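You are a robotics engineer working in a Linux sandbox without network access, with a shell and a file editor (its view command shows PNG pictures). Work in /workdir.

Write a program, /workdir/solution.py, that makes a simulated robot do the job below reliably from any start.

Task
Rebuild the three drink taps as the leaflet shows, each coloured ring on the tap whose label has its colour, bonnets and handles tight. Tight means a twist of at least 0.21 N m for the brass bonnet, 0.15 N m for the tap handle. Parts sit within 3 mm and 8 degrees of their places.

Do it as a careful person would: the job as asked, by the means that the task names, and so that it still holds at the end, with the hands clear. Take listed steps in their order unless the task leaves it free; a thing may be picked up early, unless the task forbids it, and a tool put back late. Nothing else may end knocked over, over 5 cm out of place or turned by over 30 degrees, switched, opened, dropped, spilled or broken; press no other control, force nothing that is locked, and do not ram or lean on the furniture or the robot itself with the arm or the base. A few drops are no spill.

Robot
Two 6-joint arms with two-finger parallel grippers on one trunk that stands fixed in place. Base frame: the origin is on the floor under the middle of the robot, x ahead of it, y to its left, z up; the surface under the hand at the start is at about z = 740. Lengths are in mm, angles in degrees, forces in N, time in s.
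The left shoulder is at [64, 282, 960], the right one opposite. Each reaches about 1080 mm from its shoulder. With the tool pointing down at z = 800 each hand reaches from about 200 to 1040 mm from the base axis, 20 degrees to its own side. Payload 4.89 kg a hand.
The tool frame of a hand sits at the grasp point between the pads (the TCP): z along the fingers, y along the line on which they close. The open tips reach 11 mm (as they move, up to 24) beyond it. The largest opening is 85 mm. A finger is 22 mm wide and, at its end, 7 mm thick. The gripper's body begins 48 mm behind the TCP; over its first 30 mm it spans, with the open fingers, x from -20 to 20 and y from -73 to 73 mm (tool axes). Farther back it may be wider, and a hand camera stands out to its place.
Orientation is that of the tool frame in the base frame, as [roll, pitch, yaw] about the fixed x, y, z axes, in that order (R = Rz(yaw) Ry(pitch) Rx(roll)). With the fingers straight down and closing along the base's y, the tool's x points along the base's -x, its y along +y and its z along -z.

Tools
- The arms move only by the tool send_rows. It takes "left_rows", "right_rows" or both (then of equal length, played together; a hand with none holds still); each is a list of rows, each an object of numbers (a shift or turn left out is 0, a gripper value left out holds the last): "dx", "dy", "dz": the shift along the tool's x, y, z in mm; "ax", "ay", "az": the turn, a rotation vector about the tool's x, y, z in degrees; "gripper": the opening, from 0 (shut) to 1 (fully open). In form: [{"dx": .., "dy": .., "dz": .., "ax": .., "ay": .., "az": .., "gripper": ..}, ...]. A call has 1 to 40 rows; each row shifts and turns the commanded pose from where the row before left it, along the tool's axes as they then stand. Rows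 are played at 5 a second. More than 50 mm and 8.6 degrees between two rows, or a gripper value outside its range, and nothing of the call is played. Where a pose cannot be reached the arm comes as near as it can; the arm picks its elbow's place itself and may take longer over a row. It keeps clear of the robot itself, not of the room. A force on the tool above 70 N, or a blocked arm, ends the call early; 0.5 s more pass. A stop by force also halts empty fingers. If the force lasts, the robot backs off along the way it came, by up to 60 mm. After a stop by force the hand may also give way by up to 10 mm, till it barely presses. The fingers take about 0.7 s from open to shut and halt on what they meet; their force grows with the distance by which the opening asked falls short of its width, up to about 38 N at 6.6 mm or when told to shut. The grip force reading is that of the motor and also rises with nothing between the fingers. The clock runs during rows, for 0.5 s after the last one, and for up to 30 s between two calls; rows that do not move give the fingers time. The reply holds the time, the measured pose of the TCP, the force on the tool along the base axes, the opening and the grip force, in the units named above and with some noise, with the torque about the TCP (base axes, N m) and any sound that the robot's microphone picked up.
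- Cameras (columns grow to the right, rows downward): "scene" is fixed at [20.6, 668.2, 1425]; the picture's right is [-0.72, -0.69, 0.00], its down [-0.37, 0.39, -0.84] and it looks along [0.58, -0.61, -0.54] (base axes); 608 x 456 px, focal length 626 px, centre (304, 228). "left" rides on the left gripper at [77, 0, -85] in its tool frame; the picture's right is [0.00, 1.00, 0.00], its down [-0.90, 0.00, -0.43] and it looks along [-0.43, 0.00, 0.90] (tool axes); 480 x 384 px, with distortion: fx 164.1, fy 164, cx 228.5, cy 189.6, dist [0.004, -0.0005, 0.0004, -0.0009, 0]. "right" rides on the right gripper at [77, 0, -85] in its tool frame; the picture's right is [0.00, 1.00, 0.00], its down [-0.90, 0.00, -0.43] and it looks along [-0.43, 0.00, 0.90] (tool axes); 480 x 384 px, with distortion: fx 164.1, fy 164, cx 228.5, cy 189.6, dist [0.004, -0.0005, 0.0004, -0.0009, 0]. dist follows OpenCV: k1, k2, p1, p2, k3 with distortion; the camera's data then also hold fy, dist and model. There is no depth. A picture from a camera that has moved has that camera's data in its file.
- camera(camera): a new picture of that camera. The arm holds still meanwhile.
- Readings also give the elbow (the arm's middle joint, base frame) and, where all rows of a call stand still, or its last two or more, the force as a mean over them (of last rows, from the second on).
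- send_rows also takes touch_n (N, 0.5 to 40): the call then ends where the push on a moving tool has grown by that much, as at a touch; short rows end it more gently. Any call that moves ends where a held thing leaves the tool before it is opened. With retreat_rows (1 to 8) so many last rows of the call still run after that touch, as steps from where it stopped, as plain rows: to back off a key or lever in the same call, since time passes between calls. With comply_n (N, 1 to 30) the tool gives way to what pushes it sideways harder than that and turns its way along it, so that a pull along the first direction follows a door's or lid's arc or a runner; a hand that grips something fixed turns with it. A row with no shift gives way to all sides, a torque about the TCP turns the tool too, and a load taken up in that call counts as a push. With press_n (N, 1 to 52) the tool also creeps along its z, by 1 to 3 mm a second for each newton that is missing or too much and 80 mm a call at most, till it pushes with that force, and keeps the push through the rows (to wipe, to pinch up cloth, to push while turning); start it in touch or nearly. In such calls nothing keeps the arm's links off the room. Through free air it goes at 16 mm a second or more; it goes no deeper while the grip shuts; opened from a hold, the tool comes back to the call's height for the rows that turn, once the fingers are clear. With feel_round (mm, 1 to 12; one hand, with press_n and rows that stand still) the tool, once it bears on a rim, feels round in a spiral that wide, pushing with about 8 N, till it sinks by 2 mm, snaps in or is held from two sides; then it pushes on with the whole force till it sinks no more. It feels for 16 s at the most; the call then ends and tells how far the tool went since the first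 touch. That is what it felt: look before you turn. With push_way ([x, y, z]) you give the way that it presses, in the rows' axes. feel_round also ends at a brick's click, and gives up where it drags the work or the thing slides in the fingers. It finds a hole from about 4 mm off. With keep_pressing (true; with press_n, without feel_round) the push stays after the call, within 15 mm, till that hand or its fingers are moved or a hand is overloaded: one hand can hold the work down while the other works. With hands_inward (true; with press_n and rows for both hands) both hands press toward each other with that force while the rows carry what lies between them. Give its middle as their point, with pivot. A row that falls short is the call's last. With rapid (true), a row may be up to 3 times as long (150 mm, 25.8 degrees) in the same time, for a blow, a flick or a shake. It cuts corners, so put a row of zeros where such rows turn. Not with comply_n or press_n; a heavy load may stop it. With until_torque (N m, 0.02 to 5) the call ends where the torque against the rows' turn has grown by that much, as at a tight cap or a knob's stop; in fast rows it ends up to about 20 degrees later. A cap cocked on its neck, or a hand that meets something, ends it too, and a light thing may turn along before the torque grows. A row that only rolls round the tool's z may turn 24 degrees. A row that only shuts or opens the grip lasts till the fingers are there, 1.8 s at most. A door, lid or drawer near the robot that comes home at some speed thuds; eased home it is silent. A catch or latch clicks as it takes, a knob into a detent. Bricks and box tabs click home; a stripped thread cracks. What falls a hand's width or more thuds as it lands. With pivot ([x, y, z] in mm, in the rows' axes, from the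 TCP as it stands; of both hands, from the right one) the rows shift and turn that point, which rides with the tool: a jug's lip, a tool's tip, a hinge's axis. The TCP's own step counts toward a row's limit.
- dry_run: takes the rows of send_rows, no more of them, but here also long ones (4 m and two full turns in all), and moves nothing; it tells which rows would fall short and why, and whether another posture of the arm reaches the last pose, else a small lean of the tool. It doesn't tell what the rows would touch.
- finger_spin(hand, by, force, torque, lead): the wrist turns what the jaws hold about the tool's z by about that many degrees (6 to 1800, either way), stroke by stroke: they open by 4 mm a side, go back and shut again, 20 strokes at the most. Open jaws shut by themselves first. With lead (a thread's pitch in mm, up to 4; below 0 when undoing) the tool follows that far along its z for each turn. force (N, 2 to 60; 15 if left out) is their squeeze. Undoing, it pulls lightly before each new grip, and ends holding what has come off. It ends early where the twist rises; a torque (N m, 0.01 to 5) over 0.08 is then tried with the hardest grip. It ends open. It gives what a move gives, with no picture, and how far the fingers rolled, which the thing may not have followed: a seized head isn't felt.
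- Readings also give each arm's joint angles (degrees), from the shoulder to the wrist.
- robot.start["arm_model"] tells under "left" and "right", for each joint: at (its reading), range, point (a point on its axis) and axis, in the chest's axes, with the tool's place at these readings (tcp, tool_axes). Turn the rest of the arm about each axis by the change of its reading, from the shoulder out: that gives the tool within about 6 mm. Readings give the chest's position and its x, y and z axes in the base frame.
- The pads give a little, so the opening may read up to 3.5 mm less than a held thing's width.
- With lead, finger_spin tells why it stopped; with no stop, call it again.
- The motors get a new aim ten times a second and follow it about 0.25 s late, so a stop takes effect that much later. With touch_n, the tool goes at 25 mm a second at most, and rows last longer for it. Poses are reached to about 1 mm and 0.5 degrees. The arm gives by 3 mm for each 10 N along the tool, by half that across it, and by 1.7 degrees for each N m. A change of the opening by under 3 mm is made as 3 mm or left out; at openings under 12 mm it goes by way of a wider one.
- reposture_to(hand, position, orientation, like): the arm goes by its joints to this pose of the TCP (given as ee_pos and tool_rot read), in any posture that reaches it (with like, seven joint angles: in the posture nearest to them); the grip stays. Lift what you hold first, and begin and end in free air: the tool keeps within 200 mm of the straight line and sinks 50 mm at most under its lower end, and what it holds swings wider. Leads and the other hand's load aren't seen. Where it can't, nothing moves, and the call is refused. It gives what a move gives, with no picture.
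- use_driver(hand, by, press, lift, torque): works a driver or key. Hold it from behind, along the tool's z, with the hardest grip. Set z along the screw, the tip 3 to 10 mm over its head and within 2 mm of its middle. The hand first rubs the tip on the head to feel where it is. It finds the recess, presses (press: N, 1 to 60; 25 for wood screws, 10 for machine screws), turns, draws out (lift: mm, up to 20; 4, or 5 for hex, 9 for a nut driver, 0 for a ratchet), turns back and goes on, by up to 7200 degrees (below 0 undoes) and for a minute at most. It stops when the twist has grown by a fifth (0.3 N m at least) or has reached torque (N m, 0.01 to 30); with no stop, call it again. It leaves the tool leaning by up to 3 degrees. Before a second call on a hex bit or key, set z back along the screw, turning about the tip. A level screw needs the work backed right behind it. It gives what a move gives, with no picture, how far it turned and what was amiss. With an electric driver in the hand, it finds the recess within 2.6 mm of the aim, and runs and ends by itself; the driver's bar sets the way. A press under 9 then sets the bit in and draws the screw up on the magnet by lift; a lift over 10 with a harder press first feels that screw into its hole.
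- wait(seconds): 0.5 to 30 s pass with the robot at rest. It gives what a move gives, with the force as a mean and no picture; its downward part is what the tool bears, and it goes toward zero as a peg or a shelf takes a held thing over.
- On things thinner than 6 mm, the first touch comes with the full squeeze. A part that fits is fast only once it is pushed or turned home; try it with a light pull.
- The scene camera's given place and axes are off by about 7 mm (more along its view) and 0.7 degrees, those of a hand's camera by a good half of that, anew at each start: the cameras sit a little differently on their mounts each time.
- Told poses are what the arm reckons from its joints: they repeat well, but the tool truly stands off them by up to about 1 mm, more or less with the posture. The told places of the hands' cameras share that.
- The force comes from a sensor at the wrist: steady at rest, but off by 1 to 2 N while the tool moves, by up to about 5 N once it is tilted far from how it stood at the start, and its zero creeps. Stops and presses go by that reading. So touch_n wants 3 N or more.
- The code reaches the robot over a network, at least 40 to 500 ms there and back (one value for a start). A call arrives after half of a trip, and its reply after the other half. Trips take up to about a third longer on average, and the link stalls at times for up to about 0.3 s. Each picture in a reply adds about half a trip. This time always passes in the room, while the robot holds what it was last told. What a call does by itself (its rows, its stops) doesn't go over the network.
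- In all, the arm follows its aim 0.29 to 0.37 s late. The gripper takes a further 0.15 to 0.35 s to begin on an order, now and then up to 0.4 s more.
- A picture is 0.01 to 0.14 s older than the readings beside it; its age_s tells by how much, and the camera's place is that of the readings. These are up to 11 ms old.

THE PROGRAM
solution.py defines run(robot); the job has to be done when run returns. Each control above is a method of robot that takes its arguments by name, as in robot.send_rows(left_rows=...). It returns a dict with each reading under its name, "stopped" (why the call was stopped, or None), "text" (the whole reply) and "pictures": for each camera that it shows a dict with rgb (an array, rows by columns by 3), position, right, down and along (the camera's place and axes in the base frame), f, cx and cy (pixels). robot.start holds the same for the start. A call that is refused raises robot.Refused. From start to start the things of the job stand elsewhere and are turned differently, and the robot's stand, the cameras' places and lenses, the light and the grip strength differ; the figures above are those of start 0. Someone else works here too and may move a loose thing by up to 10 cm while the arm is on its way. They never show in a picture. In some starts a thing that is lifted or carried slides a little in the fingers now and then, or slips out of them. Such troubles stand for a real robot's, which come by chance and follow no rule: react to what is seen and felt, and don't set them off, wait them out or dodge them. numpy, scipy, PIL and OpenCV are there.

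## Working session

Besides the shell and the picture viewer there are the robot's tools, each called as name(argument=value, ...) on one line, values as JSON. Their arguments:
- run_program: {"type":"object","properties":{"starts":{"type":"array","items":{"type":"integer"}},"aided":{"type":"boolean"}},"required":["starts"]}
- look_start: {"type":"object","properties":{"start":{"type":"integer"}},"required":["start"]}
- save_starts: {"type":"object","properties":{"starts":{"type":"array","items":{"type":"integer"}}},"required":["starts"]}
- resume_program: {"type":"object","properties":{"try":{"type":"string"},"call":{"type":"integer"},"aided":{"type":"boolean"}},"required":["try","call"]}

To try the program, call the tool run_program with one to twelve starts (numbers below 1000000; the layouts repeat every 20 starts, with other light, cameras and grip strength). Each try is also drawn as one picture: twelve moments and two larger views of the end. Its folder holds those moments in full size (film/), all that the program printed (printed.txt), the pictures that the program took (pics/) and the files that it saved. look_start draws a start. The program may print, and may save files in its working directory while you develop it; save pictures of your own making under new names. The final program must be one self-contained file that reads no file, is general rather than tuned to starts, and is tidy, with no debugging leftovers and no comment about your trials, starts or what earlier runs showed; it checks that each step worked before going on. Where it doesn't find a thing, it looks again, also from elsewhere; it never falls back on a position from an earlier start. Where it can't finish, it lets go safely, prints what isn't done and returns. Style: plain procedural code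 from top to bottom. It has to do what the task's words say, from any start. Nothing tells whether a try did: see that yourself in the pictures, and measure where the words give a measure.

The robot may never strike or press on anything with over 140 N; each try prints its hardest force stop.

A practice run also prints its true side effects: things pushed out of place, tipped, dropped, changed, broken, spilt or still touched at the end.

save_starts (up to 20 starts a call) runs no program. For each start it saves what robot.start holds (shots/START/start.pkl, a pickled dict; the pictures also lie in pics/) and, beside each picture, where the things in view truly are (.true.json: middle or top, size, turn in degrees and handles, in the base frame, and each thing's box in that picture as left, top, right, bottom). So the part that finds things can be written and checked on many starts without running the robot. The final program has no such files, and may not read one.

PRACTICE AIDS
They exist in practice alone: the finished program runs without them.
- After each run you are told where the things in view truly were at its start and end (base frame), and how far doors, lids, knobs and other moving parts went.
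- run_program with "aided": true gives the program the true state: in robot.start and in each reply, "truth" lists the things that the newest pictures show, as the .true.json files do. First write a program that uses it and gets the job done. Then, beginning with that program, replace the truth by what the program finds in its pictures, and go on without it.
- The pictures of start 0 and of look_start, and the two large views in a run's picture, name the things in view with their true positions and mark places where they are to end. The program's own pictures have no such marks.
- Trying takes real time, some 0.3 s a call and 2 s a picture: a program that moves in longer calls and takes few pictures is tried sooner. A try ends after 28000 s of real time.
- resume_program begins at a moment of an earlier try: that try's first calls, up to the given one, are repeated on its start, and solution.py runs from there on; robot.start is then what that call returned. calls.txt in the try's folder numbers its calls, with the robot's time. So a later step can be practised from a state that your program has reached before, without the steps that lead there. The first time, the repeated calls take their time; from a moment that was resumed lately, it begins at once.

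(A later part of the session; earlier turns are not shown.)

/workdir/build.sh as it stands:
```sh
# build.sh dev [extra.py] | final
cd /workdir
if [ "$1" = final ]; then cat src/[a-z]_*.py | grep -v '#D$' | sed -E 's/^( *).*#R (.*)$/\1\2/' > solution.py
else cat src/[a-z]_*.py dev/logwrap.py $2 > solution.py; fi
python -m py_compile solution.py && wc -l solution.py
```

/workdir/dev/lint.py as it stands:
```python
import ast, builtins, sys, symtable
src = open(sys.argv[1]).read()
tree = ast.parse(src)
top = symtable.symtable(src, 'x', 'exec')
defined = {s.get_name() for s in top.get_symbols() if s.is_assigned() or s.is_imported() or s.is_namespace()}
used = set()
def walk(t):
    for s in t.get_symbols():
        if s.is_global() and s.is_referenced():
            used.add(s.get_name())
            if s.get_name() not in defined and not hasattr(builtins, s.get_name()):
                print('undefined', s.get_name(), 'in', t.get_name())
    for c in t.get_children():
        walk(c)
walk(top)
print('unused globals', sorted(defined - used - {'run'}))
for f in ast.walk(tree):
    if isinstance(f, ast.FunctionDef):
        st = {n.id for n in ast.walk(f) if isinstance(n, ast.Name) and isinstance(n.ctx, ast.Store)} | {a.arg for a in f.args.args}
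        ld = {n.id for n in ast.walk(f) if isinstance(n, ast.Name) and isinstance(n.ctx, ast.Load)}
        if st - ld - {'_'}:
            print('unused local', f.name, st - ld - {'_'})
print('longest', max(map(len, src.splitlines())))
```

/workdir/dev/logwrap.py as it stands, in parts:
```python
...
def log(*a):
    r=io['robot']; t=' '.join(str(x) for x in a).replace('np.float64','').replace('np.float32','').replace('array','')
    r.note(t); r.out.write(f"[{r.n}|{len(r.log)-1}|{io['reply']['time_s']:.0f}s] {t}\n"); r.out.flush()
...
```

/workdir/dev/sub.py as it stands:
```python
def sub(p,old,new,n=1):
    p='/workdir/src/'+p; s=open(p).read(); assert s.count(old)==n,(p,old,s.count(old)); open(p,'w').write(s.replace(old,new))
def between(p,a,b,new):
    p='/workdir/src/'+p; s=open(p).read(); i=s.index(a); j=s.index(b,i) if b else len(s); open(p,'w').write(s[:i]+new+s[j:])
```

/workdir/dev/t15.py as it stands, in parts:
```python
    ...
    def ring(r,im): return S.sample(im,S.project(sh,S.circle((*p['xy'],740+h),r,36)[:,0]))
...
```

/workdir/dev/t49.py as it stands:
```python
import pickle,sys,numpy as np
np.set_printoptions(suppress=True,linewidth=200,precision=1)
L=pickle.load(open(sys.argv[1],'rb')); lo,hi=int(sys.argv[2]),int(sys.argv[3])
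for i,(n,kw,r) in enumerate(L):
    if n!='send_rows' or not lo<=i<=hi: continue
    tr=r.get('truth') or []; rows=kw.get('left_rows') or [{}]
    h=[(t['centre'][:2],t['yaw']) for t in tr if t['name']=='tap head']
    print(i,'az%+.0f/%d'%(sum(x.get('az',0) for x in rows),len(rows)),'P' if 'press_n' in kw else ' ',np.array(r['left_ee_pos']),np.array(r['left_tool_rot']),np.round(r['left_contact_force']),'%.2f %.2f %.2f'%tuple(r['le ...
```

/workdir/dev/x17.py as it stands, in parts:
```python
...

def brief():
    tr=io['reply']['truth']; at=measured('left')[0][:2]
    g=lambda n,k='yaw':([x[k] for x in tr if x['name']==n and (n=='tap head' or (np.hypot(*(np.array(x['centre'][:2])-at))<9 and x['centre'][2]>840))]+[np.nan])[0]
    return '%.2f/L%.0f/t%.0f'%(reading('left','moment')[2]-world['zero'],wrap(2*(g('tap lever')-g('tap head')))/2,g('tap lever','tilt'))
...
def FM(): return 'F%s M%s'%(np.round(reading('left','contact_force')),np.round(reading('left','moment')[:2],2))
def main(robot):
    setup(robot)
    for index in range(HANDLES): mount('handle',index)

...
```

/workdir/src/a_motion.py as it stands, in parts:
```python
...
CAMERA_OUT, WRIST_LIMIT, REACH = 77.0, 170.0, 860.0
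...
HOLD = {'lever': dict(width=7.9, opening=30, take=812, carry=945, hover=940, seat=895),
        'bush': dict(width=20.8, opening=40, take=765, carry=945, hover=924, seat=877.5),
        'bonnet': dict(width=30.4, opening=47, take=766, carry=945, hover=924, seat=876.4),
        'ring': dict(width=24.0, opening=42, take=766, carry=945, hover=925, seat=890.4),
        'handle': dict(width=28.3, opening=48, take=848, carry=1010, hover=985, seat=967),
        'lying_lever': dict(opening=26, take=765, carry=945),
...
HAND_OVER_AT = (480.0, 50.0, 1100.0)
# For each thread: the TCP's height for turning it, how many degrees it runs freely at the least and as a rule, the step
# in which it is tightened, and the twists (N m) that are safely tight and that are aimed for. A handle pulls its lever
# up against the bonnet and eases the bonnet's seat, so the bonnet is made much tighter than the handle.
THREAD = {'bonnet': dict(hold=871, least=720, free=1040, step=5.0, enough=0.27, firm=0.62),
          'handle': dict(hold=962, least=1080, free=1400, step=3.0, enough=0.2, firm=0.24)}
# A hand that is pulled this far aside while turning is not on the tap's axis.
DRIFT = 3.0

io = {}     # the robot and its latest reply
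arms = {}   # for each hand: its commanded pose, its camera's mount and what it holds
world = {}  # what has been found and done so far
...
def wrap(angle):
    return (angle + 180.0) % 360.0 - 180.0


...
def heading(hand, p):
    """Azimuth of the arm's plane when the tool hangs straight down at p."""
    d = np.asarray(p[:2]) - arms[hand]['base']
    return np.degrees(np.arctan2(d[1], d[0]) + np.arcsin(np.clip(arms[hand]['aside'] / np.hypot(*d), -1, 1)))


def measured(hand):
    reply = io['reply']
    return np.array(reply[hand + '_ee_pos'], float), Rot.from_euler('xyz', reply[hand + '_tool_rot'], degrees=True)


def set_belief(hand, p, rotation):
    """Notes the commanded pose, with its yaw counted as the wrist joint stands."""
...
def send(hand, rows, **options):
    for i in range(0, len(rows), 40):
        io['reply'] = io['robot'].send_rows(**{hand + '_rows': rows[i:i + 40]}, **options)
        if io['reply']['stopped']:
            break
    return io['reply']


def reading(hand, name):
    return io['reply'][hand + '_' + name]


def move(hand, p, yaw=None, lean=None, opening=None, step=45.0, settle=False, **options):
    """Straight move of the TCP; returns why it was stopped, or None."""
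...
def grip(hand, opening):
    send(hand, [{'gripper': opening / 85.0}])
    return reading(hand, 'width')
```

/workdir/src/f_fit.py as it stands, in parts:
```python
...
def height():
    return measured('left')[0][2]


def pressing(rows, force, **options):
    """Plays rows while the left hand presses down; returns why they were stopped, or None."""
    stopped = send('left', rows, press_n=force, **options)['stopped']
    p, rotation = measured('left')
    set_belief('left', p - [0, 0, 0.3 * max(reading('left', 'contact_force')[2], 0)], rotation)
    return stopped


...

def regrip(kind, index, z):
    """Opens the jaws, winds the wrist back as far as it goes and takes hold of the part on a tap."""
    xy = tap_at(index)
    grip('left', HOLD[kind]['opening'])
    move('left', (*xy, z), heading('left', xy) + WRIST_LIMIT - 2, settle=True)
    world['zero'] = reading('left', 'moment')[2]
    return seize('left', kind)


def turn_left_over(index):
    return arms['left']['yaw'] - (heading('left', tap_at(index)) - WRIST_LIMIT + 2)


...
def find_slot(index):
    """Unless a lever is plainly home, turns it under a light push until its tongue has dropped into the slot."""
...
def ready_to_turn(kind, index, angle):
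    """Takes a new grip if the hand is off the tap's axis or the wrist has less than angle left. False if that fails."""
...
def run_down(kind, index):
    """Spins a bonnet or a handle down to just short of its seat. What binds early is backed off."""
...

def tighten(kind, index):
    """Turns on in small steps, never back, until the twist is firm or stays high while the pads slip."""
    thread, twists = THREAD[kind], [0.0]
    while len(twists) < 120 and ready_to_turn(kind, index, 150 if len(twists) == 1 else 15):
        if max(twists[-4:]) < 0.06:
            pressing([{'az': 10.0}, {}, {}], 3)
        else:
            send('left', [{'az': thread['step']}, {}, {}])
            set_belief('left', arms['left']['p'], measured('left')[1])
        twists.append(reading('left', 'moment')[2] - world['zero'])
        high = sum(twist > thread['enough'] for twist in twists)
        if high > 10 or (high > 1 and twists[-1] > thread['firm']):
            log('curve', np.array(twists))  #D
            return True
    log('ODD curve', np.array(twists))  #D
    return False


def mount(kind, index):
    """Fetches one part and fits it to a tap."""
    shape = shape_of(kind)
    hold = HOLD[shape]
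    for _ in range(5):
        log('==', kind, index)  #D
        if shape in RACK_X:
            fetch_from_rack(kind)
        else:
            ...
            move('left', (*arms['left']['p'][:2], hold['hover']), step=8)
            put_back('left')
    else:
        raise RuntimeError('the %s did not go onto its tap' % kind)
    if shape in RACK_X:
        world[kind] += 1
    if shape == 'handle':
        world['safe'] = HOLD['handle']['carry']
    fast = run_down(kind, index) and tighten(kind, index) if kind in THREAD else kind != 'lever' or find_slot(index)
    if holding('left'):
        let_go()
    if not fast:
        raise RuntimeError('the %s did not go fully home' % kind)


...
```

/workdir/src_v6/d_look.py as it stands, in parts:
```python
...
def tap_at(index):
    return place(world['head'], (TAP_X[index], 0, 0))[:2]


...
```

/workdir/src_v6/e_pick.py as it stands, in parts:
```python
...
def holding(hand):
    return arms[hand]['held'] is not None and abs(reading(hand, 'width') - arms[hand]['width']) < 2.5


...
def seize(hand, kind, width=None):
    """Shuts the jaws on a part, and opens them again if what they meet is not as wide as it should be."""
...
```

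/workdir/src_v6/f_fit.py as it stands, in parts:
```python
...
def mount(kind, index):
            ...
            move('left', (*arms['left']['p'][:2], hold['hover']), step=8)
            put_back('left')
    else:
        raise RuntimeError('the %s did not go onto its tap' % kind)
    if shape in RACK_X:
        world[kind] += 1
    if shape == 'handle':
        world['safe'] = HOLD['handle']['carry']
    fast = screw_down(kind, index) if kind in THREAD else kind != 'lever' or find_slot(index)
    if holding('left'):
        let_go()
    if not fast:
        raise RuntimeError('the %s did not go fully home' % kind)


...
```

```bash
cd /workdir/dev && python - <<'E'
from sub import *
between('a_motion.py',"# For each thread:","# A hand that is pulled",'''# For each thread: the TCP's height for turning it, how many degrees it runs freely at the least and as a rule, the step
# in which it is tightened, and the twists (N m) that are safely tight and that are aimed for. A handle pulls its lever
# up against the bonnet and eases the bonnet's seat, so the bonnet is made much tighter than the handle.
THREAD = {'bonnet': dict(hold=871, least=720, free=1040, step=5.0, twists=(0.27, 0.62)),
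          'handle': dict(hold=962, least=1080, free=1400, step=3.0, twists=(0.24, 0.3))}
# The same two twists for a handle that has only just met its ring.
SNUG = (0.12, 0.15)
''')
between('f_fit.py',"def regrip(","def turn_left_over",'''def regrip(kind, index, z, spare=0.0):
    """Opens the jaws, winds the wrist back to within spare degrees of its limit and takes hold of the part on a tap."""
    xy = tap_at(index)
    grip('left', HOLD[kind]['opening'])
    move('left', (*xy, z), heading('left', xy) + WRIST_LIMIT - 2 - spare, settle=True)
    world['zero'] = reading('left', 'moment')[2]
    return seize('left', kind)


''')
between('f_fit.py',"def tighten(","def mount(",'''def twist(angles):
    """Turns the held part by each of the angles in turn, and rests."""
    send('left', [{'az': angle} for angle in angles] + [{}, {}])
    set_belief('left', arms['left']['p'], measured('left')[1])


def tighten(kind, index, enough, firm):
    """Turns on in small steps, never back, until the twist is firm or stays high enough while the pads slip."""
    twists = [0.0]
    while len(twists) < 120 and ready_to_turn(kind, index, 150 if len(twists) == 1 else 15):
        if max(twists[-4:]) < 0.09:
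            pressing([{'az': 10.0}, {}, {}], 3)
        else:
            twist([THREAD[kind]['step']])
        twists.append(reading('left', 'moment')[2] - world['zero'])
        high = sum(value > enough for value in twists)
        if high > 10 or (high > 1 and twists[-1] > firm):
            log('curve', np.array(twists))  #D
            return True
    log('ODD curve', np.array(twists))  #D
    return False


def straighten_lever(index):
    """A handle drags its lever round in the slot. Eased back slowly from snug, it takes the lever back with it;
    returned quickly, it clamps the lever before that can follow."""
    if not regrip('handle', index, height(), 110):
        return False
    twist([-20.0] + [-0.5] * 80)
    twist([20.0] * 3)
    return holding('left')


def screw_down(kind, index):
    if not run_down(kind, index):
        return False
    if kind == 'handle' and not (tighten(kind, index, *SNUG) and straighten_lever(index)):
        return False
    return tighten(kind, index, *THREAD[kind]['twists'])


''')
sub('f_fit.py',"fast = run_down(kind, index) and tighten(kind, index) if kind in THREAD else kind != 'lever' or find_slot(index)","fast = screw_down(kind, index) if kind in THREAD else kind != 'lever' or find_slot(index)")
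E
cd .. && cat > dev/xd.txt <<'E'
# lever, bonnet and handle through the new tightening
def brief():
    tr=io['reply']['truth']; at=measured('left')[0][:2]
    g=lambda n,k='yaw':([x[k] for x in tr if x['name']==n and (n=='tap head' or (np.hypot(*(np.array(x['centre'][:2])-at))<8 and x['centre'][2]>840))]+[np.nan])[0]
    return '%.2f/B%.0f/L%.0f/H%.0f'%(reading('left','moment')[2]-world['zero'],wrap(g('brass bonnet')-g('tap head')),wrap(2*(g('tap lever')-g('tap head')))/2,wrap(g('tap handle')-g('tap head')))
trail=[]
real_tighten,real_twist,real_screw=tighten,twist,screw_down
def tighten(*a):
    ok=real_tighten(*a); trail.append(brief()); return ok
def twist(a):
    real_twist(a)
    if len(a)>1: trail.append(brief())
def screw_down(kind,index):
    trail.clear(); ok=real_screw(kind,index); log('S',kind,index,*trail); return ok
E
python - <<'E'
c=open('/workdir/dev/xc.txt').read()
c=c[:c.index('def brief')]+c[c.index('def main'):]
open('/workdir/dev/x18.py','w').write(c+'HANDLES=3\n'+open('/workdir/dev/xd.txt').read())
E
sh build.sh dev dev/x18.py; sed -n 76,84p runs/053_start530/log.txt | cut -c1-200
```

```text
1495 solution.py
[262|338|401s] lowered [-0.05 -0.25 -1.4 ] [0.5, -0.2, 0.9] stopped in row 17 (left hand): the force
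[263|340|404s] stroke 8 [  1.01  -0.45 873.8 ] -176 [3.2, 0.2, 2.3] 
[267|345|418s] stroke 15 [ -0.39  -0.55 869.  ] -180 [0.8, -2.7, 4.4] 
[271|350|430s] stroke 15 [ -0.49  -0.25 867.3 ] -180 [1.3, -2.7, 2.4] 
[275|355|442s] stroke 9 [  1.11  -1.25 865.  ] -48 [7.3, -4.7, 2.7] 
[289|370|464s] ODD pulled
[295|377|471s] head 1 0.91 [-0.09 -0.11]
[311|394|493s] curve [0.   0.03 0.02 0.01 0.11 0.28 0.22 0.2  0.26 0.35 0.35 0.35 0.51 0.59 0.38 0.37 0.18 0.16 0.08 0.45 0.42 0.28]
[312|396|495s] S bonnet 1 0.28/B158/L-2/Hnan 0.26/B158/L-2/Hnan
```

resume_program(try="046_start526", call=466, aided=true)

```text
start 526: the program ran to its end; ended at 1318 s after 180 calls; force stops 0; side effects: none; picture: runs/055_start526/film.png
truly, at the start (base frame, mm): tap head middle [647.0, -12.0, 796.0], turned -103.0 degrees; tap lever middle [562.0, 229.0, 777.0], turned -69.0 degrees; nylon bush middle [735.0, -216.0, 744.0], turned 95.0 degrees; blue ring middle [471.0, -267.0, 747.0], turned 113.0 degrees; tap lever middle [618.0, 250.0, 777.0], turned -69.0 degrees; nylon bush middle [389.0, -158.0, 744.0], turned -107.0 degrees; red ring middle [480.0, -72.0, 747.0], turned 61.0 degrees; tap lever middle [674.0, 272.0, 777.0], turned -69.0 degrees; nylon bush middle [451.0, -149.0, 744.0], turned 68.0 degrees; yellow ring middle [369.0, -99.0, 747.0], turned -131.0 degrees; brass bonnet middle [648.0, -307.0, 750.0], turned 37.0 degrees; tap handle middle [541.0, 285.0, 810.0], turned 111.0 degrees; brass bonnet middle [665.0, -396.0, 750.0], turned 110.0 degrees; tap handle middle [597.0, 306.0, 810.0], turned 111.0 degrees; brass bonnet middle [557.0, -296.0, 750.0], turned -68.0 degrees; tap handle middle [653.0, 328.0, 810.0], turned 111.0 degrees
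truly, at the end (base frame, mm): tap head middle [642.0, -10.0, 796.0], turned -105.0 degrees; blue ring middle [646.0, 82.0, 872.0], turned 112.0 degrees; red ring middle [623.0, -5.0, 872.0], turned 60.0 degrees; yellow ring middle [600.0, -92.0, 872.0], turned -130.0 degrees; brass bonnet middle [623.0, -5.0, 854.0], turned 21.0 degrees; tap handle middle [646.0, 82.0, 925.0], turned -50.0 degrees; brass bonnet middle [600.0, -92.0, 854.0], turned 107.0 degrees; tap handle middle [623.0, -5.0, 925.0], turned -43.0 degrees; brass bonnet middle [646.0, 82.0, 854.0], turned -73.0 degrees; tap handle middle [600.0, -92.0, 925.0], turned -55.0 degrees; tap leaflet middle [873.0, -135.0, 873.0], turned -90.0 degrees; drying rack middle [608.0, 278.0, 758.0], turned -69.0 degrees
```

```bash
cd /workdir; cat runs/055_start526/printed.txt | cut -c1-200; grep -h "curve\| S \|ODD" runs/055_start526/log.txt | sed 's/  */ /g; s/ 0\./ ./g; s/-0\./-./g'
```

```text
[46|58|995s] curve [0. .02 . .05 .08 .04 .11 .1 .1 .15 .13 .15]
[57|70|1028s] curve [0. .22 .27 .27 .33]
[57|71|1028s] S handle 0 .15/B33/L-7/H70 -.01/B32/L1/H131 .17/B32/L0/H71 .33/B32/L-2/H52
[108|134|1139s] curve [ . . -.01 .02 .02 .06 .1 .09 .12 .14 .15 .17]
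[117|144|1169s] curve [0. .33 .34]
[117|145|1169s] S handle 1 .17/B126/L-8/H70 .00/B126/L-1/H130 .19/B126/L-2/H70 .34/B125/L-3/H57
[167|207|1282s] curve [0. .01 .01 .03 .03 .04 .04 .13 .15 .18]
[178|219|1315s] curve [0. .21 .23 .29 .32]
[178|220|1315s] S handle 2 .18/B-147/L-4/H68 -.01/B-147/L4/H128 .12/B-147/L2/H68 .32/B-148/L0/H50
```

```bash
cd /workdir && python - <<'E'
s=open('dev/xd.txt').read()
s=s.replace("trail.clear(); ok=real_screw(kind,index); log('S',kind,index,*trail); return ok","""trail.clear(); ok=real_screw(kind,index)
    if kind=='handle' and ok:
        trail.append('| undo')
        for _ in range(2): real_twist([-3.0]); trail.append(brief())
    log('S',kind,index,*trail); return ok""")
open('dev/x19.py','w').write(s)
E
sh build.sh final && python dev/lint.py solution.py && cp solution.py v/solution_056.py && sh build.sh dev dev/x19.py
```

```text
1401 solution.py
unused globals []
longest 129
1490 solution.py
```

run_program(starts=[541,543,544,547,549], aided=true)

```text
start 541: the program ran to its end; ended at 1376 s after 647 calls; force stops 0; side effects: none; picture: runs/056_start541/film.png
truly, at the start (base frame, mm): tap head middle [584.0, 62.0, 796.0], turned -13.0 degrees; tap lever middle [675.0, 244.0, 777.0], turned -74.0 degrees; nylon bush middle [823.0, 7.0, 744.0], turned 172.0 degrees; blue ring middle [594.0, -376.0, 747.0], turned -20.0 degrees; tap lever middle [732.0, 261.0, 777.0], turned -74.0 degrees; nylon bush middle [771.0, -279.0, 744.0], turned 47.0 degrees; red ring middle [557.0, -227.0, 747.0], turned -128.0 degrees; tap lever middle [790.0, 278.0, 777.0], turned -74.0 degrees; nylon bush middle [717.0, -239.0, 744.0], turned 24.0 degrees; yellow ring middle [584.0, -110.0, 747.0], turned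 57.0 degrees; brass bonnet middle [501.0, -303.0, 750.0], turned -174.0 degrees; tap handle middle [658.0, 302.0, 810.0], turned 106.0 degrees; brass bonnet middle [721.0, -102.0, 750.0], turned 36.0 degrees; tap handle middle [716.0, 319.0, 810.0], turned 106.0 degrees; brass bonnet middle [805.0, -87.0, 750.0], turned 65.0 degrees; tap handle middle [773.0, 335.0, 810.0], turned 106.0 degrees
truly, at the end (base frame, mm): tap head middle [585.0, 62.0, 796.0], turned -13.0 degrees; blue ring middle [493.0, 61.0, 872.0], turned -24.0 degrees; red ring middle [581.0, 42.0, 872.0], turned -130.0 degrees; yellow ring middle [668.0, 23.0, 872.0], turned 59.0 degrees; brass bonnet middle [581.0, 42.0, 854.0], turned 179.0 degrees; tap handle middle [493.0, 62.0, 925.0], turned 50.0 degrees; brass bonnet middle [493.0, 62.0, 854.0], turned 30.0 degrees; tap handle middle [580.0, 42.0, 925.0], turned 40.0 degrees; brass bonnet middle [668.0, 23.0, 854.0], turned 53.0 degrees; tap handle middle [668.0, 23.0, 925.0], turned 39.0 degrees

start 543: the program ran to its end; ended at 1388 s after 711 calls; force stops 0; side effects: none; picture: runs/056_start543/film.png
truly, at the start (base frame, mm): tap head middle [493.0, -48.0, 796.0], turned -175.0 degrees; tap lever middle [624.0, 250.0, 777.0], turned -73.0 degrees; nylon bush middle [674.0, 39.0, 744.0], turned 163.0 degrees; blue ring middle [640.0, -283.0, 747.0], turned 84.0 degrees; tap lever middle [681.0, 268.0, 777.0], turned -73.0 degrees; nylon bush middle [724.0, -2.0, 744.0], turned -68.0 degrees; red ring middle [568.0, -284.0, 747.0], turned -140.0 degrees; tap lever middle [739.0, 285.0, 777.0], turned -73.0 degrees; nylon bush middle [713.0, -178.0, 744.0], turned 53.0 degrees; yellow ring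 middle [690.0, -282.0, 747.0], turned 123.0 degrees; brass bonnet middle [600.0, -208.0, 750.0], turned -104.0 degrees; tap handle middle [606.0, 308.0, 810.0], turned 107.0 degrees; brass bonnet middle [652.0, -349.0, 750.0], turned -94.0 degrees; tap handle middle [664.0, 325.0, 810.0], turned 107.0 degrees; brass bonnet middle [465.0, -325.0, 750.0], turned 21.0 degrees; tap handle middle [721.0, 343.0, 810.0], turned 107.0 degrees
truly, at the end (base frame, mm): tap head middle [493.0, -50.0, 796.0], turned -174.0 degrees; blue ring middle [581.0, -21.0, 872.0], turned 158.0 degrees; red ring middle [491.0, -30.0, 872.0], turned 121.0 degrees; yellow ring middle [401.0, -39.0, 872.0], turned 124.0 degrees; brass bonnet middle [581.0, -21.0, 854.0], turned -62.0 degrees; tap handle middle [581.0, -20.0, 925.0], turned -114.0 degrees; brass bonnet middle [402.0, -39.0, 854.0], turned -140.0 degrees; tap handle middle [491.0, -30.0, 925.0], turned -126.0 degrees; brass bonnet middle [491.0, -30.0, 854.0], turned 6.0 degrees; tap handle middle [402.0, -39.0, 925.0], turned -121.0 degrees

start 544: the program ran to its end; ended at 1272 s after 627 calls; force stops 0; side effects: none; picture: runs/056_start544/film.png
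truly, at the start (base frame, mm): tap head middle [591.0, 27.0, 796.0], turned 79.0 degrees; tap lever middle [479.0, 277.0, 777.0], turned -112.0 degrees; nylon bush middle [447.0, 123.0, 744.0], turned -179.0 degrees; blue ring middle [639.0, -165.0, 747.0], turned 17.0 degrees; tap lever middle [534.0, 255.0, 777.0], turned -112.0 degrees; nylon bush middle [584.0, -257.0, 744.0], turned 81.0 degrees; red ring middle [431.0, -109.0, 747.0], turned -113.0 degrees; tap lever middle [590.0, 232.0, 777.0], turned -112.0 degrees; nylon bush middle [799.0, 73.0, 744.0], turned 88.0 degrees; yellow ring middle [701.0, -166.0, 747.0], turned 2.0 degrees; brass bonnet middle [360.0, -143.0, 750.0], turned 81.0 degrees; tap handle middle [501.0, 333.0, 810.0], turned 68.0 degrees; brass bonnet middle [519.0, -228.0, 750.0], turned 150.0 degrees; tap handle middle [557.0, 310.0, 810.0], turned 68.0 degrees; brass bonnet middle [522.0, -287.0, 750.0], turned 151.0 degrees; tap handle middle [613.0, 288.0, 810.0], turned 68.0 degrees
truly, at the end (base frame, mm): tap head middle [592.0, 26.0, 796.0], turned 79.0 degrees; blue ring middle [594.0, -66.0, 872.0], turned -77.0 degrees; red ring middle [611.0, 22.0, 872.0], turned 70.0 degrees; yellow ring middle [629.0, 111.0, 872.0], turned 5.0 degrees; brass bonnet middle [594.0, -66.0, 854.0], turned 71.0 degrees; tap handle middle [594.0, -66.0, 925.0], turned 121.0 degrees; brass bonnet middle [611.0, 22.0, 854.0], turned 83.0 degrees; tap handle middle [612.0, 22.0, 925.0], turned 130.0 degrees; brass bonnet middle [628.0, 111.0, 854.0], turned 150.0 degrees; tap handle middle [628.0, 111.0, 925.0], turned 137.0 degrees; catch cup middle [515.0, 610.0, 769.0], turned -90.0 degrees; thumb nut middle [515.0, 690.0, 747.0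], turned 90.0 degrees; grind collar middle [595.0, 655.0, 755.0], turned 90.0 degrees; drying rack middle [546.0, 282.0, 758.0], turned -112.0 degrees

start 547: the program ran to its end; ended at 1387 s after 668 calls; force stops 0; side effects: none; picture: runs/056_start547/film.png
truly, at the start (base frame, mm): tap head middle [604.0, 55.0, 796.0], turned -72.0 degrees; tap lever middle [535.0, 331.0, 777.0], turned -109.0 degrees; nylon bush middle [673.0, -205.0, 744.0], turned 149.0 degrees; blue ring middle [594.0, -200.0, 747.0], turned 58.0 degrees; tap lever middle [592.0, 311.0, 777.0], turned -109.0 degrees; nylon bush middle [431.0, 48.0, 744.0], turned -125.0 degrees; red ring middle [726.0, -270.0, 747.0], turned -158.0 degrees; tap lever middle [649.0, 292.0, 777.0], turned -109.0 degrees; nylon bush middle [681.0, -149.0, 744.0], turned 110.0 degrees; yellow ring middle [534.0, -277.0, 747.0], turned -178.0 degrees; brass bonnet middle [397.0, -258.0, 750.0], turned 137.0 degrees; tap handle middle [555.0, 387.0, 810.0], turned 71.0 degrees; brass bonnet middle [478.0, -291.0, 750.0], turned 21.0 degrees; tap handle middle [611.0, 368.0, 810.0], turned 71.0 degrees; brass bonnet middle [537.0, -339.0, 750.0], turned -11.0 degrees; tap handle middle [668.0, 348.0, 810.0], turned 71.0 degrees
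truly, at the end (base frame, mm): tap head middle [604.0, 55.0, 796.0], turned -73.0 degrees; blue ring middle [558.0, 135.0, 872.0], turned 60.0 degrees; red ring middle [585.0, 49.0, 872.0], turned -160.0 degrees; yellow ring middle [611.0, -37.0, 872.0], turned -177.0 degrees; brass bonnet middle [558.0, 135.0, 854.0], turned 129.0 degrees; tap handle middle [558.0, 135.0, 925.0], turned -20.0 degrees; brass bonnet middle [585.0, 49.0, 854.0], turned 6.0 degrees; tap handle middle [584.0, 50.0, 925.0], turned -25.0 degrees; brass bonnet middle [612.0, -36.0, 854.0], turned -15.0 degrees; tap handle middle [611.0, -36.0, 925.0], turned -22.0 degrees; grind collar middle [595.0, 655.0, 755.0], turned 90.0 degrees; drying rack middle [602.0, 339.0, 758.0], turned -109.0 degrees

start 549: the program ran to its end; ended at 1463 s after 684 calls; force stops 0; side effects: none; picture: runs/056_start549/film.png
truly, at the start (base frame, mm): tap head middle [642.0, 84.0, 796.0], turned -100.0 degrees; tap lever middle [654.0, 315.0, 777.0], turned -90.0 degrees; nylon bush middle [615.0, -145.0, 744.0], turned -165.0 degrees; blue ring middle [479.0, -86.0, 747.0], turned -105.0 degrees; tap lever middle [714.0, 315.0, 777.0], turned -90.0 degrees; nylon bush middle [681.0, -239.0, 744.0], turned 140.0 degrees; red ring middle [676.0, -287.0, 747.0], turned 117.0 degrees; tap lever middle [774.0, 316.0, 777.0], turned -90.0 degrees; nylon bush middle [721.0, -136.0, 744.0], turned -78.0 degrees; yellow ring middle [481.0, -18.0, 747.0], turned 151.0 degrees; brass bonnet middle [430.0, 128.0, 750.0], turned -114.0 degrees; tap handle middle [654.0, 375.0, 810.0], turned 90.0 degrees; brass bonnet middle [525.0, -182.0, 750.0], turned -3.0 degrees; tap handle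 middle [714.0, 375.0, 810.0], turned 90.0 degrees; brass bonnet middle [396.0, 12.0, 750.0], turned -92.0 degrees; tap handle middle [774.0, 376.0, 810.0], turned 90.0 degrees
truly, at the end (base frame, mm): tap head middle [643.0, 83.0, 796.0], turned -99.0 degrees; blue ring middle [638.0, 175.0, 872.0], turned -106.0 degrees; red ring middle [623.0, 86.0, 872.0], turned 117.0 degrees; tap lever middle [609.0, -2.0, 861.0], turned -102.0 degrees; yellow ring middle [608.0, -2.0, 872.0], turned 142.0 degrees; brass bonnet middle [638.0, 175.0, 854.0], turned -128.0 degrees; tap handle middle [638.0, 175.0, 925.0], turned -46.0 degrees; brass bonnet middle [608.0, -2.0, 854.0], turned 120.0 degrees; tap handle middle [623.0, 86.0, 925.0], turned -44.0 degrees; brass bonnet middle [623.0, 87.0, 854.0], turned -101.0 degrees; tap handle middle [608.0, -2.0, 925.0], turned -39.0 degrees; catch cup middle [515.0, 660.0, 769.0], turned -90.0 degrees; thumb nut middle [515.0, 740.0, 747.0], turned 90.0 degrees; grind collar middle [595.0, 705.0, 755.0], turned 90.0 degrees
```

```bash
cd /workdir && cp v/solution_056.py solution.py; cat runs/056_*/printed.txt | cut -c1-300; for d in runs/056_*; do echo "== $d"; grep -h " S \|ODD" $d/log.txt | sed 's/^\[[^]]*\] //; s/  */ /g; s/ 0\./ ./g; s/-0\./-./g' | cut -c1-200; done
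```

```text
== runs/056_start541
S bonnet 0 .65/B43/L0/Hnan
S bonnet 1 .69/B-169/L3/Hnan
S bonnet 2 .39/B66/L0/Hnan
S handle 0 .18/B43/L-9/H68 .00/B43/L0/H128 .22/B43/L0/H69 .35/B43/L-2/H56 | undo -.29/B43/L-2/H58 -.25/B43/L-1/H61
S handle 1 .18/B-168/L-6/H66 -.03/B-168/L2/H126 .16/B-168/L1/H66 .34/B-168/L-2/H47 | undo -.25/B-168/L-2/H49 -.22/B-168/L-1/H52
S handle 2 .18/B66/L-7/H62 .00/B66/L-2/H122 .16/B66/L-4/H62 .35/B66/L-6/H47 | undo -.24/B66/L-6/H49 -.21/B66/L-6/H52
== runs/056_start543
ODD top 915.5 True
ODD top 915.5 True
S bonnet 0 .32/B113/L0/Hnan
S bonnet 1 .32/B179/L-1/Hnan
ODD pulled
S bonnet 2 .32/B33/L-3/Hnan
S handle 0 .17/B112/L-7/H70 .01/B112/L0/H129 .12/B112/L-1/H70 .30/B112/L-2/H54 | undo -.16/B112/L-2/H56 -.16/B112/L-1/H59
S handle 1 .19/B179/L-6/H59 -.03/B-180/L0/H119 .16/B-180/L-1/H59 .30/B179/L-3/H43 | undo -.25/B-180/L-3/H45 -.24/B-180/L-2/H48
ODD pulled
S handle 2 .16/B34/L-8/H63 -.01/B34/L-3/H123 .17/B34/L-5/H63 .32/B34/L-7/H47 | undo -.25/B34/L-7/H50 -.19/B34/L-6/H53
== runs/056_start544
S bonnet 0 .30/B-8/L0/Hnan
S bonnet 1 .28/B4/L-1/Hnan
S bonnet 2 .41/B71/L2/Hnan
S handle 0 .17/B-8/L-7/H55 -.01/B-8/L-1/H115 .14/B-8/L-2/H56 .35/B-8/L-5/H37 | undo -.30/B-8/L-5/H39 -.26/B-8/L-4/H42
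S handle 1 .16/B4/L-8/H62 -.01/B4/L-1/H121 .21/B4/L-3/H62 .32/B4/L-5/H46 | undo -.25/B4/L-5/H48 -.24/B4/L-5/H51
S handle 2 .16/B71/Lnan/H72 -.01/B71/Lnan/H132 .12/B71/Lnan/H72 .31/B71/Lnan/H54 | undo -.21/B71/Lnan/H55 -.19/B71/Lnan/H58
== runs/056_start547
S bonnet 0 .42/B-158/L-1/Hnan
S bonnet 1 .34/B79/L0/Hnan
S bonnet 2 .29/B57/L0/Hnan
S handle 0 .17/B-158/L-6/H66 .00/B-158/L-1/H126 .12/B-158/L-3/H67 .32/B-158/L-5/H48 | undo -.27/B-158/L-4/H50 -.25/B-158/L-4/H53
ODD pulled
S handle 1 .16/B79/L-6/H68 -.01/B79/L2/H128 .16/B79/L1/H68 .32/B79/L-4/H43 | undo -.26/B79/L-3/H45 -.24/B79/L-3/H48
S handle 2 .18/B58/Lnan/H61 .00/B58/Lnan/H121 .12/B58/Lnan/H61 .35/B57/Lnan/H46 | undo -.25/B57/Lnan/H48 -.23/B58/Lnan/H51
== runs/056_start549
S bonnet 0 .31/B-29/L0/Hnan
S bonnet 1 .39/B-2/L3/Hnan
ODD width bonnet 20.3
ODD stray bonnet [635.25 -99.5 ] 796 ('bonnet', ([634.63, -99.59]), None)
ODD pulled
S bonnet 2 .29/B-142/L-1/Hnan
S handle 0 .16/B-29/L-5/H65 .00/B-30/L0/H126 .21/B-30/L-1/H66 .35/B-30/L-4/H48 | undo -.24/B-30/L-4/H49 -.23/B-30/L-4/H52
S handle 1 .19/B-2/L-4/H67 -.01/B-2/L0/H127 .10/B-2/L-1/H67 .35/B-2/L-2/H48 | undo -.25/B-2/L-2/H50 -.21/B-2/L-1/H53
S handle 2 .16/B-141/L-6/H71 .00/B-141/L-1/H130 .13/B-141/L-2/H71 .32/B-141/L-3/H55 | undo -.23/B-141/L-3/H57 -.24/B-141/L-3/H60
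```

```bash
cd /workdir; cmp solution.py v/solution_056.py && echo "solution.py = 056"; ls runs | tail -7; sed -n '/^def regrip/,/^def lever_is_home/p;/^def find_tap_again/,/^def mount/p' solution.py
```

```text
solution.py = 056
054_start526
055_start526
056_start541
056_start543
056_start544
056_start547
056_start549
def regrip(kind, index, z, spare=0.0):
    """Opens the jaws, winds the wrist back to within spare degrees of its limit and takes hold of the part on a tap."""
    xy = tap_at(index)
    grip('left', HOLD[kind]['opening'])
    move('left', (*xy, z), heading('left', xy) + WRIST_LIMIT - 2 - spare, settle=True)
    world['zero'] = reading('left', 'moment')[2]
    return seize('left', kind)


def turn_left_over(index):
    return arms['left']['yaw'] - (heading('left', tap_at(index)) - WRIST_LIMIT + 2)


def lever_is_home(index):
def find_tap_again(kind, index):
    """Lets go of the part on a tap, measures the head anew and comes back over the part."""
    hover = HOLD[kind]['hover']
    let_go()
    travel('left', tap_at(index), hover, wrist_yaw('left', tap_at(index), world['head'][2] + 90))
    if not head_in_place(picture('left'), index, True):
        find_head_again(hover + 85)
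    travel('left', tap_at(index), hover, None)


def pulled_aside(index):
    return np.hypot(*(measured('left')[0][:2] - tap_at(index))) > DRIFT


def ready_to_turn(kind, index, angle):
    """Takes a new grip if the hand is off the tap's axis or the wrist has less than angle left. False if that fails."""
    z = min(height(), THREAD[kind]['hold'])
    if pulled_aside(index):
        find_tap_again(kind, index)
    return (holding('left') and turn_left_over(index) >= angle) or regrip(kind, index, z)


def run_down(kind, index):
    """Spins a bonnet or a handle down to just short of its seat. What binds early is backed off."""
    thread, turned = THREAD[kind], 0.0
    for _ in range(18):
        if not ready_to_turn(kind, index, 60):
            break
        start = arms['left']['yaw']
        count = int(min(turn_left_over(index), thread['free'] - turned) / 22)
        stopped = pressing([{'az': 22.0}] * count, 3, until_torque=0.12)
        if stopped and not pulled_aside(index):
            if turned + start - arms['left']['yaw'] > thread['least']:
                return True
            pressing([{'az': -22.0}] * max(1, int((start - arms['left']['yaw']) / 22)), 3)
        turned += start - arms['left']['yaw']
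        if turned > thread['free'] - 22:
            return True
    return False


def twist(angles):
    """Turns the held part by each of the angles in turn, and rests."""
    send('left', [{'az': angle} for angle in angles] + [{}, {}])
    set_belief('left', arms['left']['p'], measured('left')[1])


def tighten(kind, index, enough, firm):
    """Turns on in small steps, never back, until the twist is firm or stays high enough while the pads slip."""
    twists = [0.0]
    while len(twists) < 120 and ready_to_turn(kind, index, 150 if len(twists) == 1 else 15):
        if max(twists[-4:]) < 0.09:
            pressing([{'az': 10.0}, {}, {}], 3)
        else:
            twist([THREAD[kind]['step']])
        twists.append(reading('left', 'moment')[2] - world['zero'])
        high = sum(value > enough for value in twists)
        if high > 10 or (high > 1 and twists[-1] > firm):
            return True
    return False


def straighten_lever(index):
    """A handle drags its lever round in the slot. Eased back slowly from snug, it takes the lever back with it;
    returned quickly, it clamps the lever before that can follow."""
    if not regrip('handle', index, height(), 110):
        return False
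    twist([-20.0] + [-0.5] * 80)
    twist([20.0] * 3)
    return holding('left')


def screw_down(kind, index):
    if not run_down(kind, index):
        return False
    if kind == 'handle' and not (tighten(kind, index, *SNUG) and straighten_lever(index)):
        return False
    return tighten(kind, index, *THREAD[kind]['twists'])


def mount(kind, index):
```

```bash
cd /workdir && grep -n "ODD pulled" runs/056_*/log.txt; cd dev; for s in 543 547; do n=$(grep "ODD pulled" ../runs/056_start$s/log.txt | tail -1 | sed 's/^\[[0-9]*|\([0-9]*\)|.*/\1/'); echo "== $s $n"; python t49.py ../runs/056_start$s/log.pkl $((n-16)) $((n+1)) | cut -c1-150; done
```

```text
runs/056_start543/log.txt:107:[380|487|692s] ODD pulled
runs/056_start543/log.txt:186:[653|839|1260s] ODD pulled
runs/056_start547/log.txt:160:[541|701|1093s] ODD pulled
runs/056_start549/log.txt:119:[397|516|812s] ODD pulled
== 543 839
823 az-0/8   [719.3 342.2 848.2] [180.    0.2 -72.3] [ 0. -0.  0.] 0.04 0.06 -0.02 ([493.0, -49.0], -174.0)
824 az+0/1   [719.2 342.1 848.4] [179.8   0.  -72.5] [ 1. -0.  1.] 0.06 0.04 -0.02 ([493.0, -49.0], -174.0)
825 az+0/4   [719.1 343.  878.2] [179.8   0.  -72.5] [ 0. -0. -1.] 0.06 0.08 -0.02 ([493.0, -49.0], -174.0)
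827 az+0/3   [ 718.8  343.4 1010. ] [179.7   0.  -72.5] [ 0.  0. -1.] -0.01 0.10 -0.02 ([493.0, -49.0], -174.0)
828 az+60/8   [ 704.2  134.4 1010.4] [-180.    -0.1 -132.4] [ 1.  0. -1.] 0.00 0.10 -0.01 ([493.0, -49.0], -174.0)
829 az+92/11   [ 386.2  101.2 1010.4] [-179.8    0.1  135.8] [ 1.  0. -1.] 0.01 0.11 -0.03 ([493.0, -49.0], -174.0)
830 az+40/4   [ 400.9  -39.  1010.2] [-179.8   -0.1   95.9] [ 0.  0. -1.] -0.01 0.05 -0.02 ([493.0, -49.0], -174.0)
831 az+0/4   [401.4 -39.  985.6] [-179.8   -0.1   96. ] [ 0. -0. -1.] 0.04 0.07 -0.01 ([493.0, -49.0], -174.0)
834 az-0/4   [400.9 -38.9 981.7] [179.8   0.2  96. ] [ 0. -0. -0.] 0.05 0.08 -0.01 ([493.0, -49.0], -174.0)
835 az+0/7   [401.  -39.  976.2] [179.8   0.2  96. ] [ 0. -0.  1.] 0.06 0.07 -0.01 ([493.0, -49.0], -174.0)
837 az+0/5 P [401.5 -35.4 967.5] [179.5   0.4  96. ] [ 0. -0.  1.] 0.05 0.06 -0.02 ([493.0, -49.0], -174.0)
840 az+0/1   [401.5 -35.4 967.5] [179.5   0.4  96. ] [ 0. -1. -0.] 0.10 0.08 -0.03 ([493.0, -49.0], -174.0)
== 547 701
685 az+0/8   [610.1 367.1 847.6] [ 179.9    0.2 -108.2] [0. 0. 1.] 0.01 0.00 -0.03 ([604.0, 55.0], -73.0)
686 az+0/1   [610.1 367.1 847.7] [ 179.9    0.2 -108.2] [0. 0. 1.] -0.01 0.03 -0.03 ([604.0, 55.0], -73.0)
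687 az+0/4   [609.9 367.8 877.5] [ 179.9    0.1 -108.2] [0. 0. 0.] -0.01 0.02 -0.04 ([604.0, 55.0], -73.0)
689 az+0/3   [ 610.1  367.9 1010.2] [ 179.9    0.1 -108.2] [-0. -0. -0.] 0.03 -0.05 -0.04 ([604.0, 55.0], -73.0)
690 az+23/9   [ 381.3  226.9 1009.9] [-179.9   -0.1 -131.1] [-0.  0. -1.] -0.07 -0.04 -0.03 ([604.0, 55.0], -73.0)
691 az+19/9   [ 450.6    7.6 1010.2] [ 179.9    0.1 -150.5] [-0.  0. -0.] -0.08 -0.05 -0.03 ([604.0, 55.0], -73.0)
692 az+12/4   [ 585.5   49.7 1010.6] [-179.7   -0.2 -162.5] [-0. -0. -0.] 0.04 -0.06 -0.02 ([604.0, 55.0], -73.0)
693 az+0/4   [585.1  49.6 985.2] [-179.7   -0.2 -162.5] [-0.  0. -0.] -0.03 -0.07 -0.02 ([604.0, 55.0], -73.0)
696 az+0/4   [585.   49.4 982.4] [ 179.9    0.2 -162.5] [ 0. -0. -0.] 0.03 0.01 -0.03 ([604.0, 55.0], -73.0)
697 az-0/7   [585.   49.4 975.9] [ 179.9    0.2 -162.5] [-0.  0.  1.] 0.00 0.00 -0.04 ([604.0, 55.0], -73.0)
699 az+0/5 P [581.1  51.3 966.8] [-179.6   -0.3 -162.5] [-1. -0.  2.] -0.01 -0.07 -0.04 ([604.0, 55.0], -73.0)
702 az+0/1   [581.2  51.3 966.8] [-179.7   -0.3 -162.5] [-0.  0.  1.] -0.01 -0.06 -0.03 ([604.0, 55.0], -73.0)
```

```bash
cd /workdir && cmp solution.py v/solution_056.py && echo same && wc -l solution.py && grep -n "straighten_lever" -A32 src/f_fit.py | sed -n 1,140p
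```

```text
same
1401 solution.py
194:def straighten_lever(index):
195-    """A handle drags its lever round in the slot. Eased back slowly from snug, it takes the lever back with it;
196-    returned quickly, it clamps the lever before that can follow."""
197-    if not regrip('handle', index, height(), 110):
198-        return False
199-    twist([-20.0] + [-0.5] * 80)
200-    twist([20.0] * 3)
201-    return holding('left')
202-
203-
204-def screw_down(kind, index):
205-    if not run_down(kind, index):
206-        return False
207:    if kind == 'handle' and not (tighten(kind, index, *SNUG) and straighten_lever(index)):
208-        return False
209-    return tighten(kind, index, *THREAD[kind]['twists'])
210-
211-
212-def mount(kind, index):
213-    """Fetches one part and fits it to a tap."""
214-    shape = shape_of(kind)
215-    hold = HOLD[shape]
216-    for _ in range(5):
217-        log('==', kind, index)  #D
218-        if shape in RACK_X:
219-            fetch_from_rack(kind)
220-        else:
221-            fetch_part(kind)
222-        aim = over_tap(index)
223-        slack = LEVER_SLACK if kind == 'lever' else SLACK
224-        if aim is not None and lower_home(aim, hold['hover'] - 3, hold['seat'], slack) or dropped_in(kind, index):
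225-            break
226-        if holding('left'):
227-            log('ODD put back')  #D
228-            move('left', (*arms['left']['p'][:2], hold['hover']), step=8)
229-            put_back('left')
230-    else:
231-        raise RuntimeError('the %s did not go onto its tap' % kind)
232-    if shape in RACK_X:
233-        world[kind] += 1
234-    if shape == 'handle':
235-        world['safe'] = HOLD['handle']['carry']
236-    fast = screw_down(kind, index) if kind in THREAD else kind != 'lever' or find_slot(index)
237-    if holding('left'):
238-        let_go()
239-    if not fast:
```

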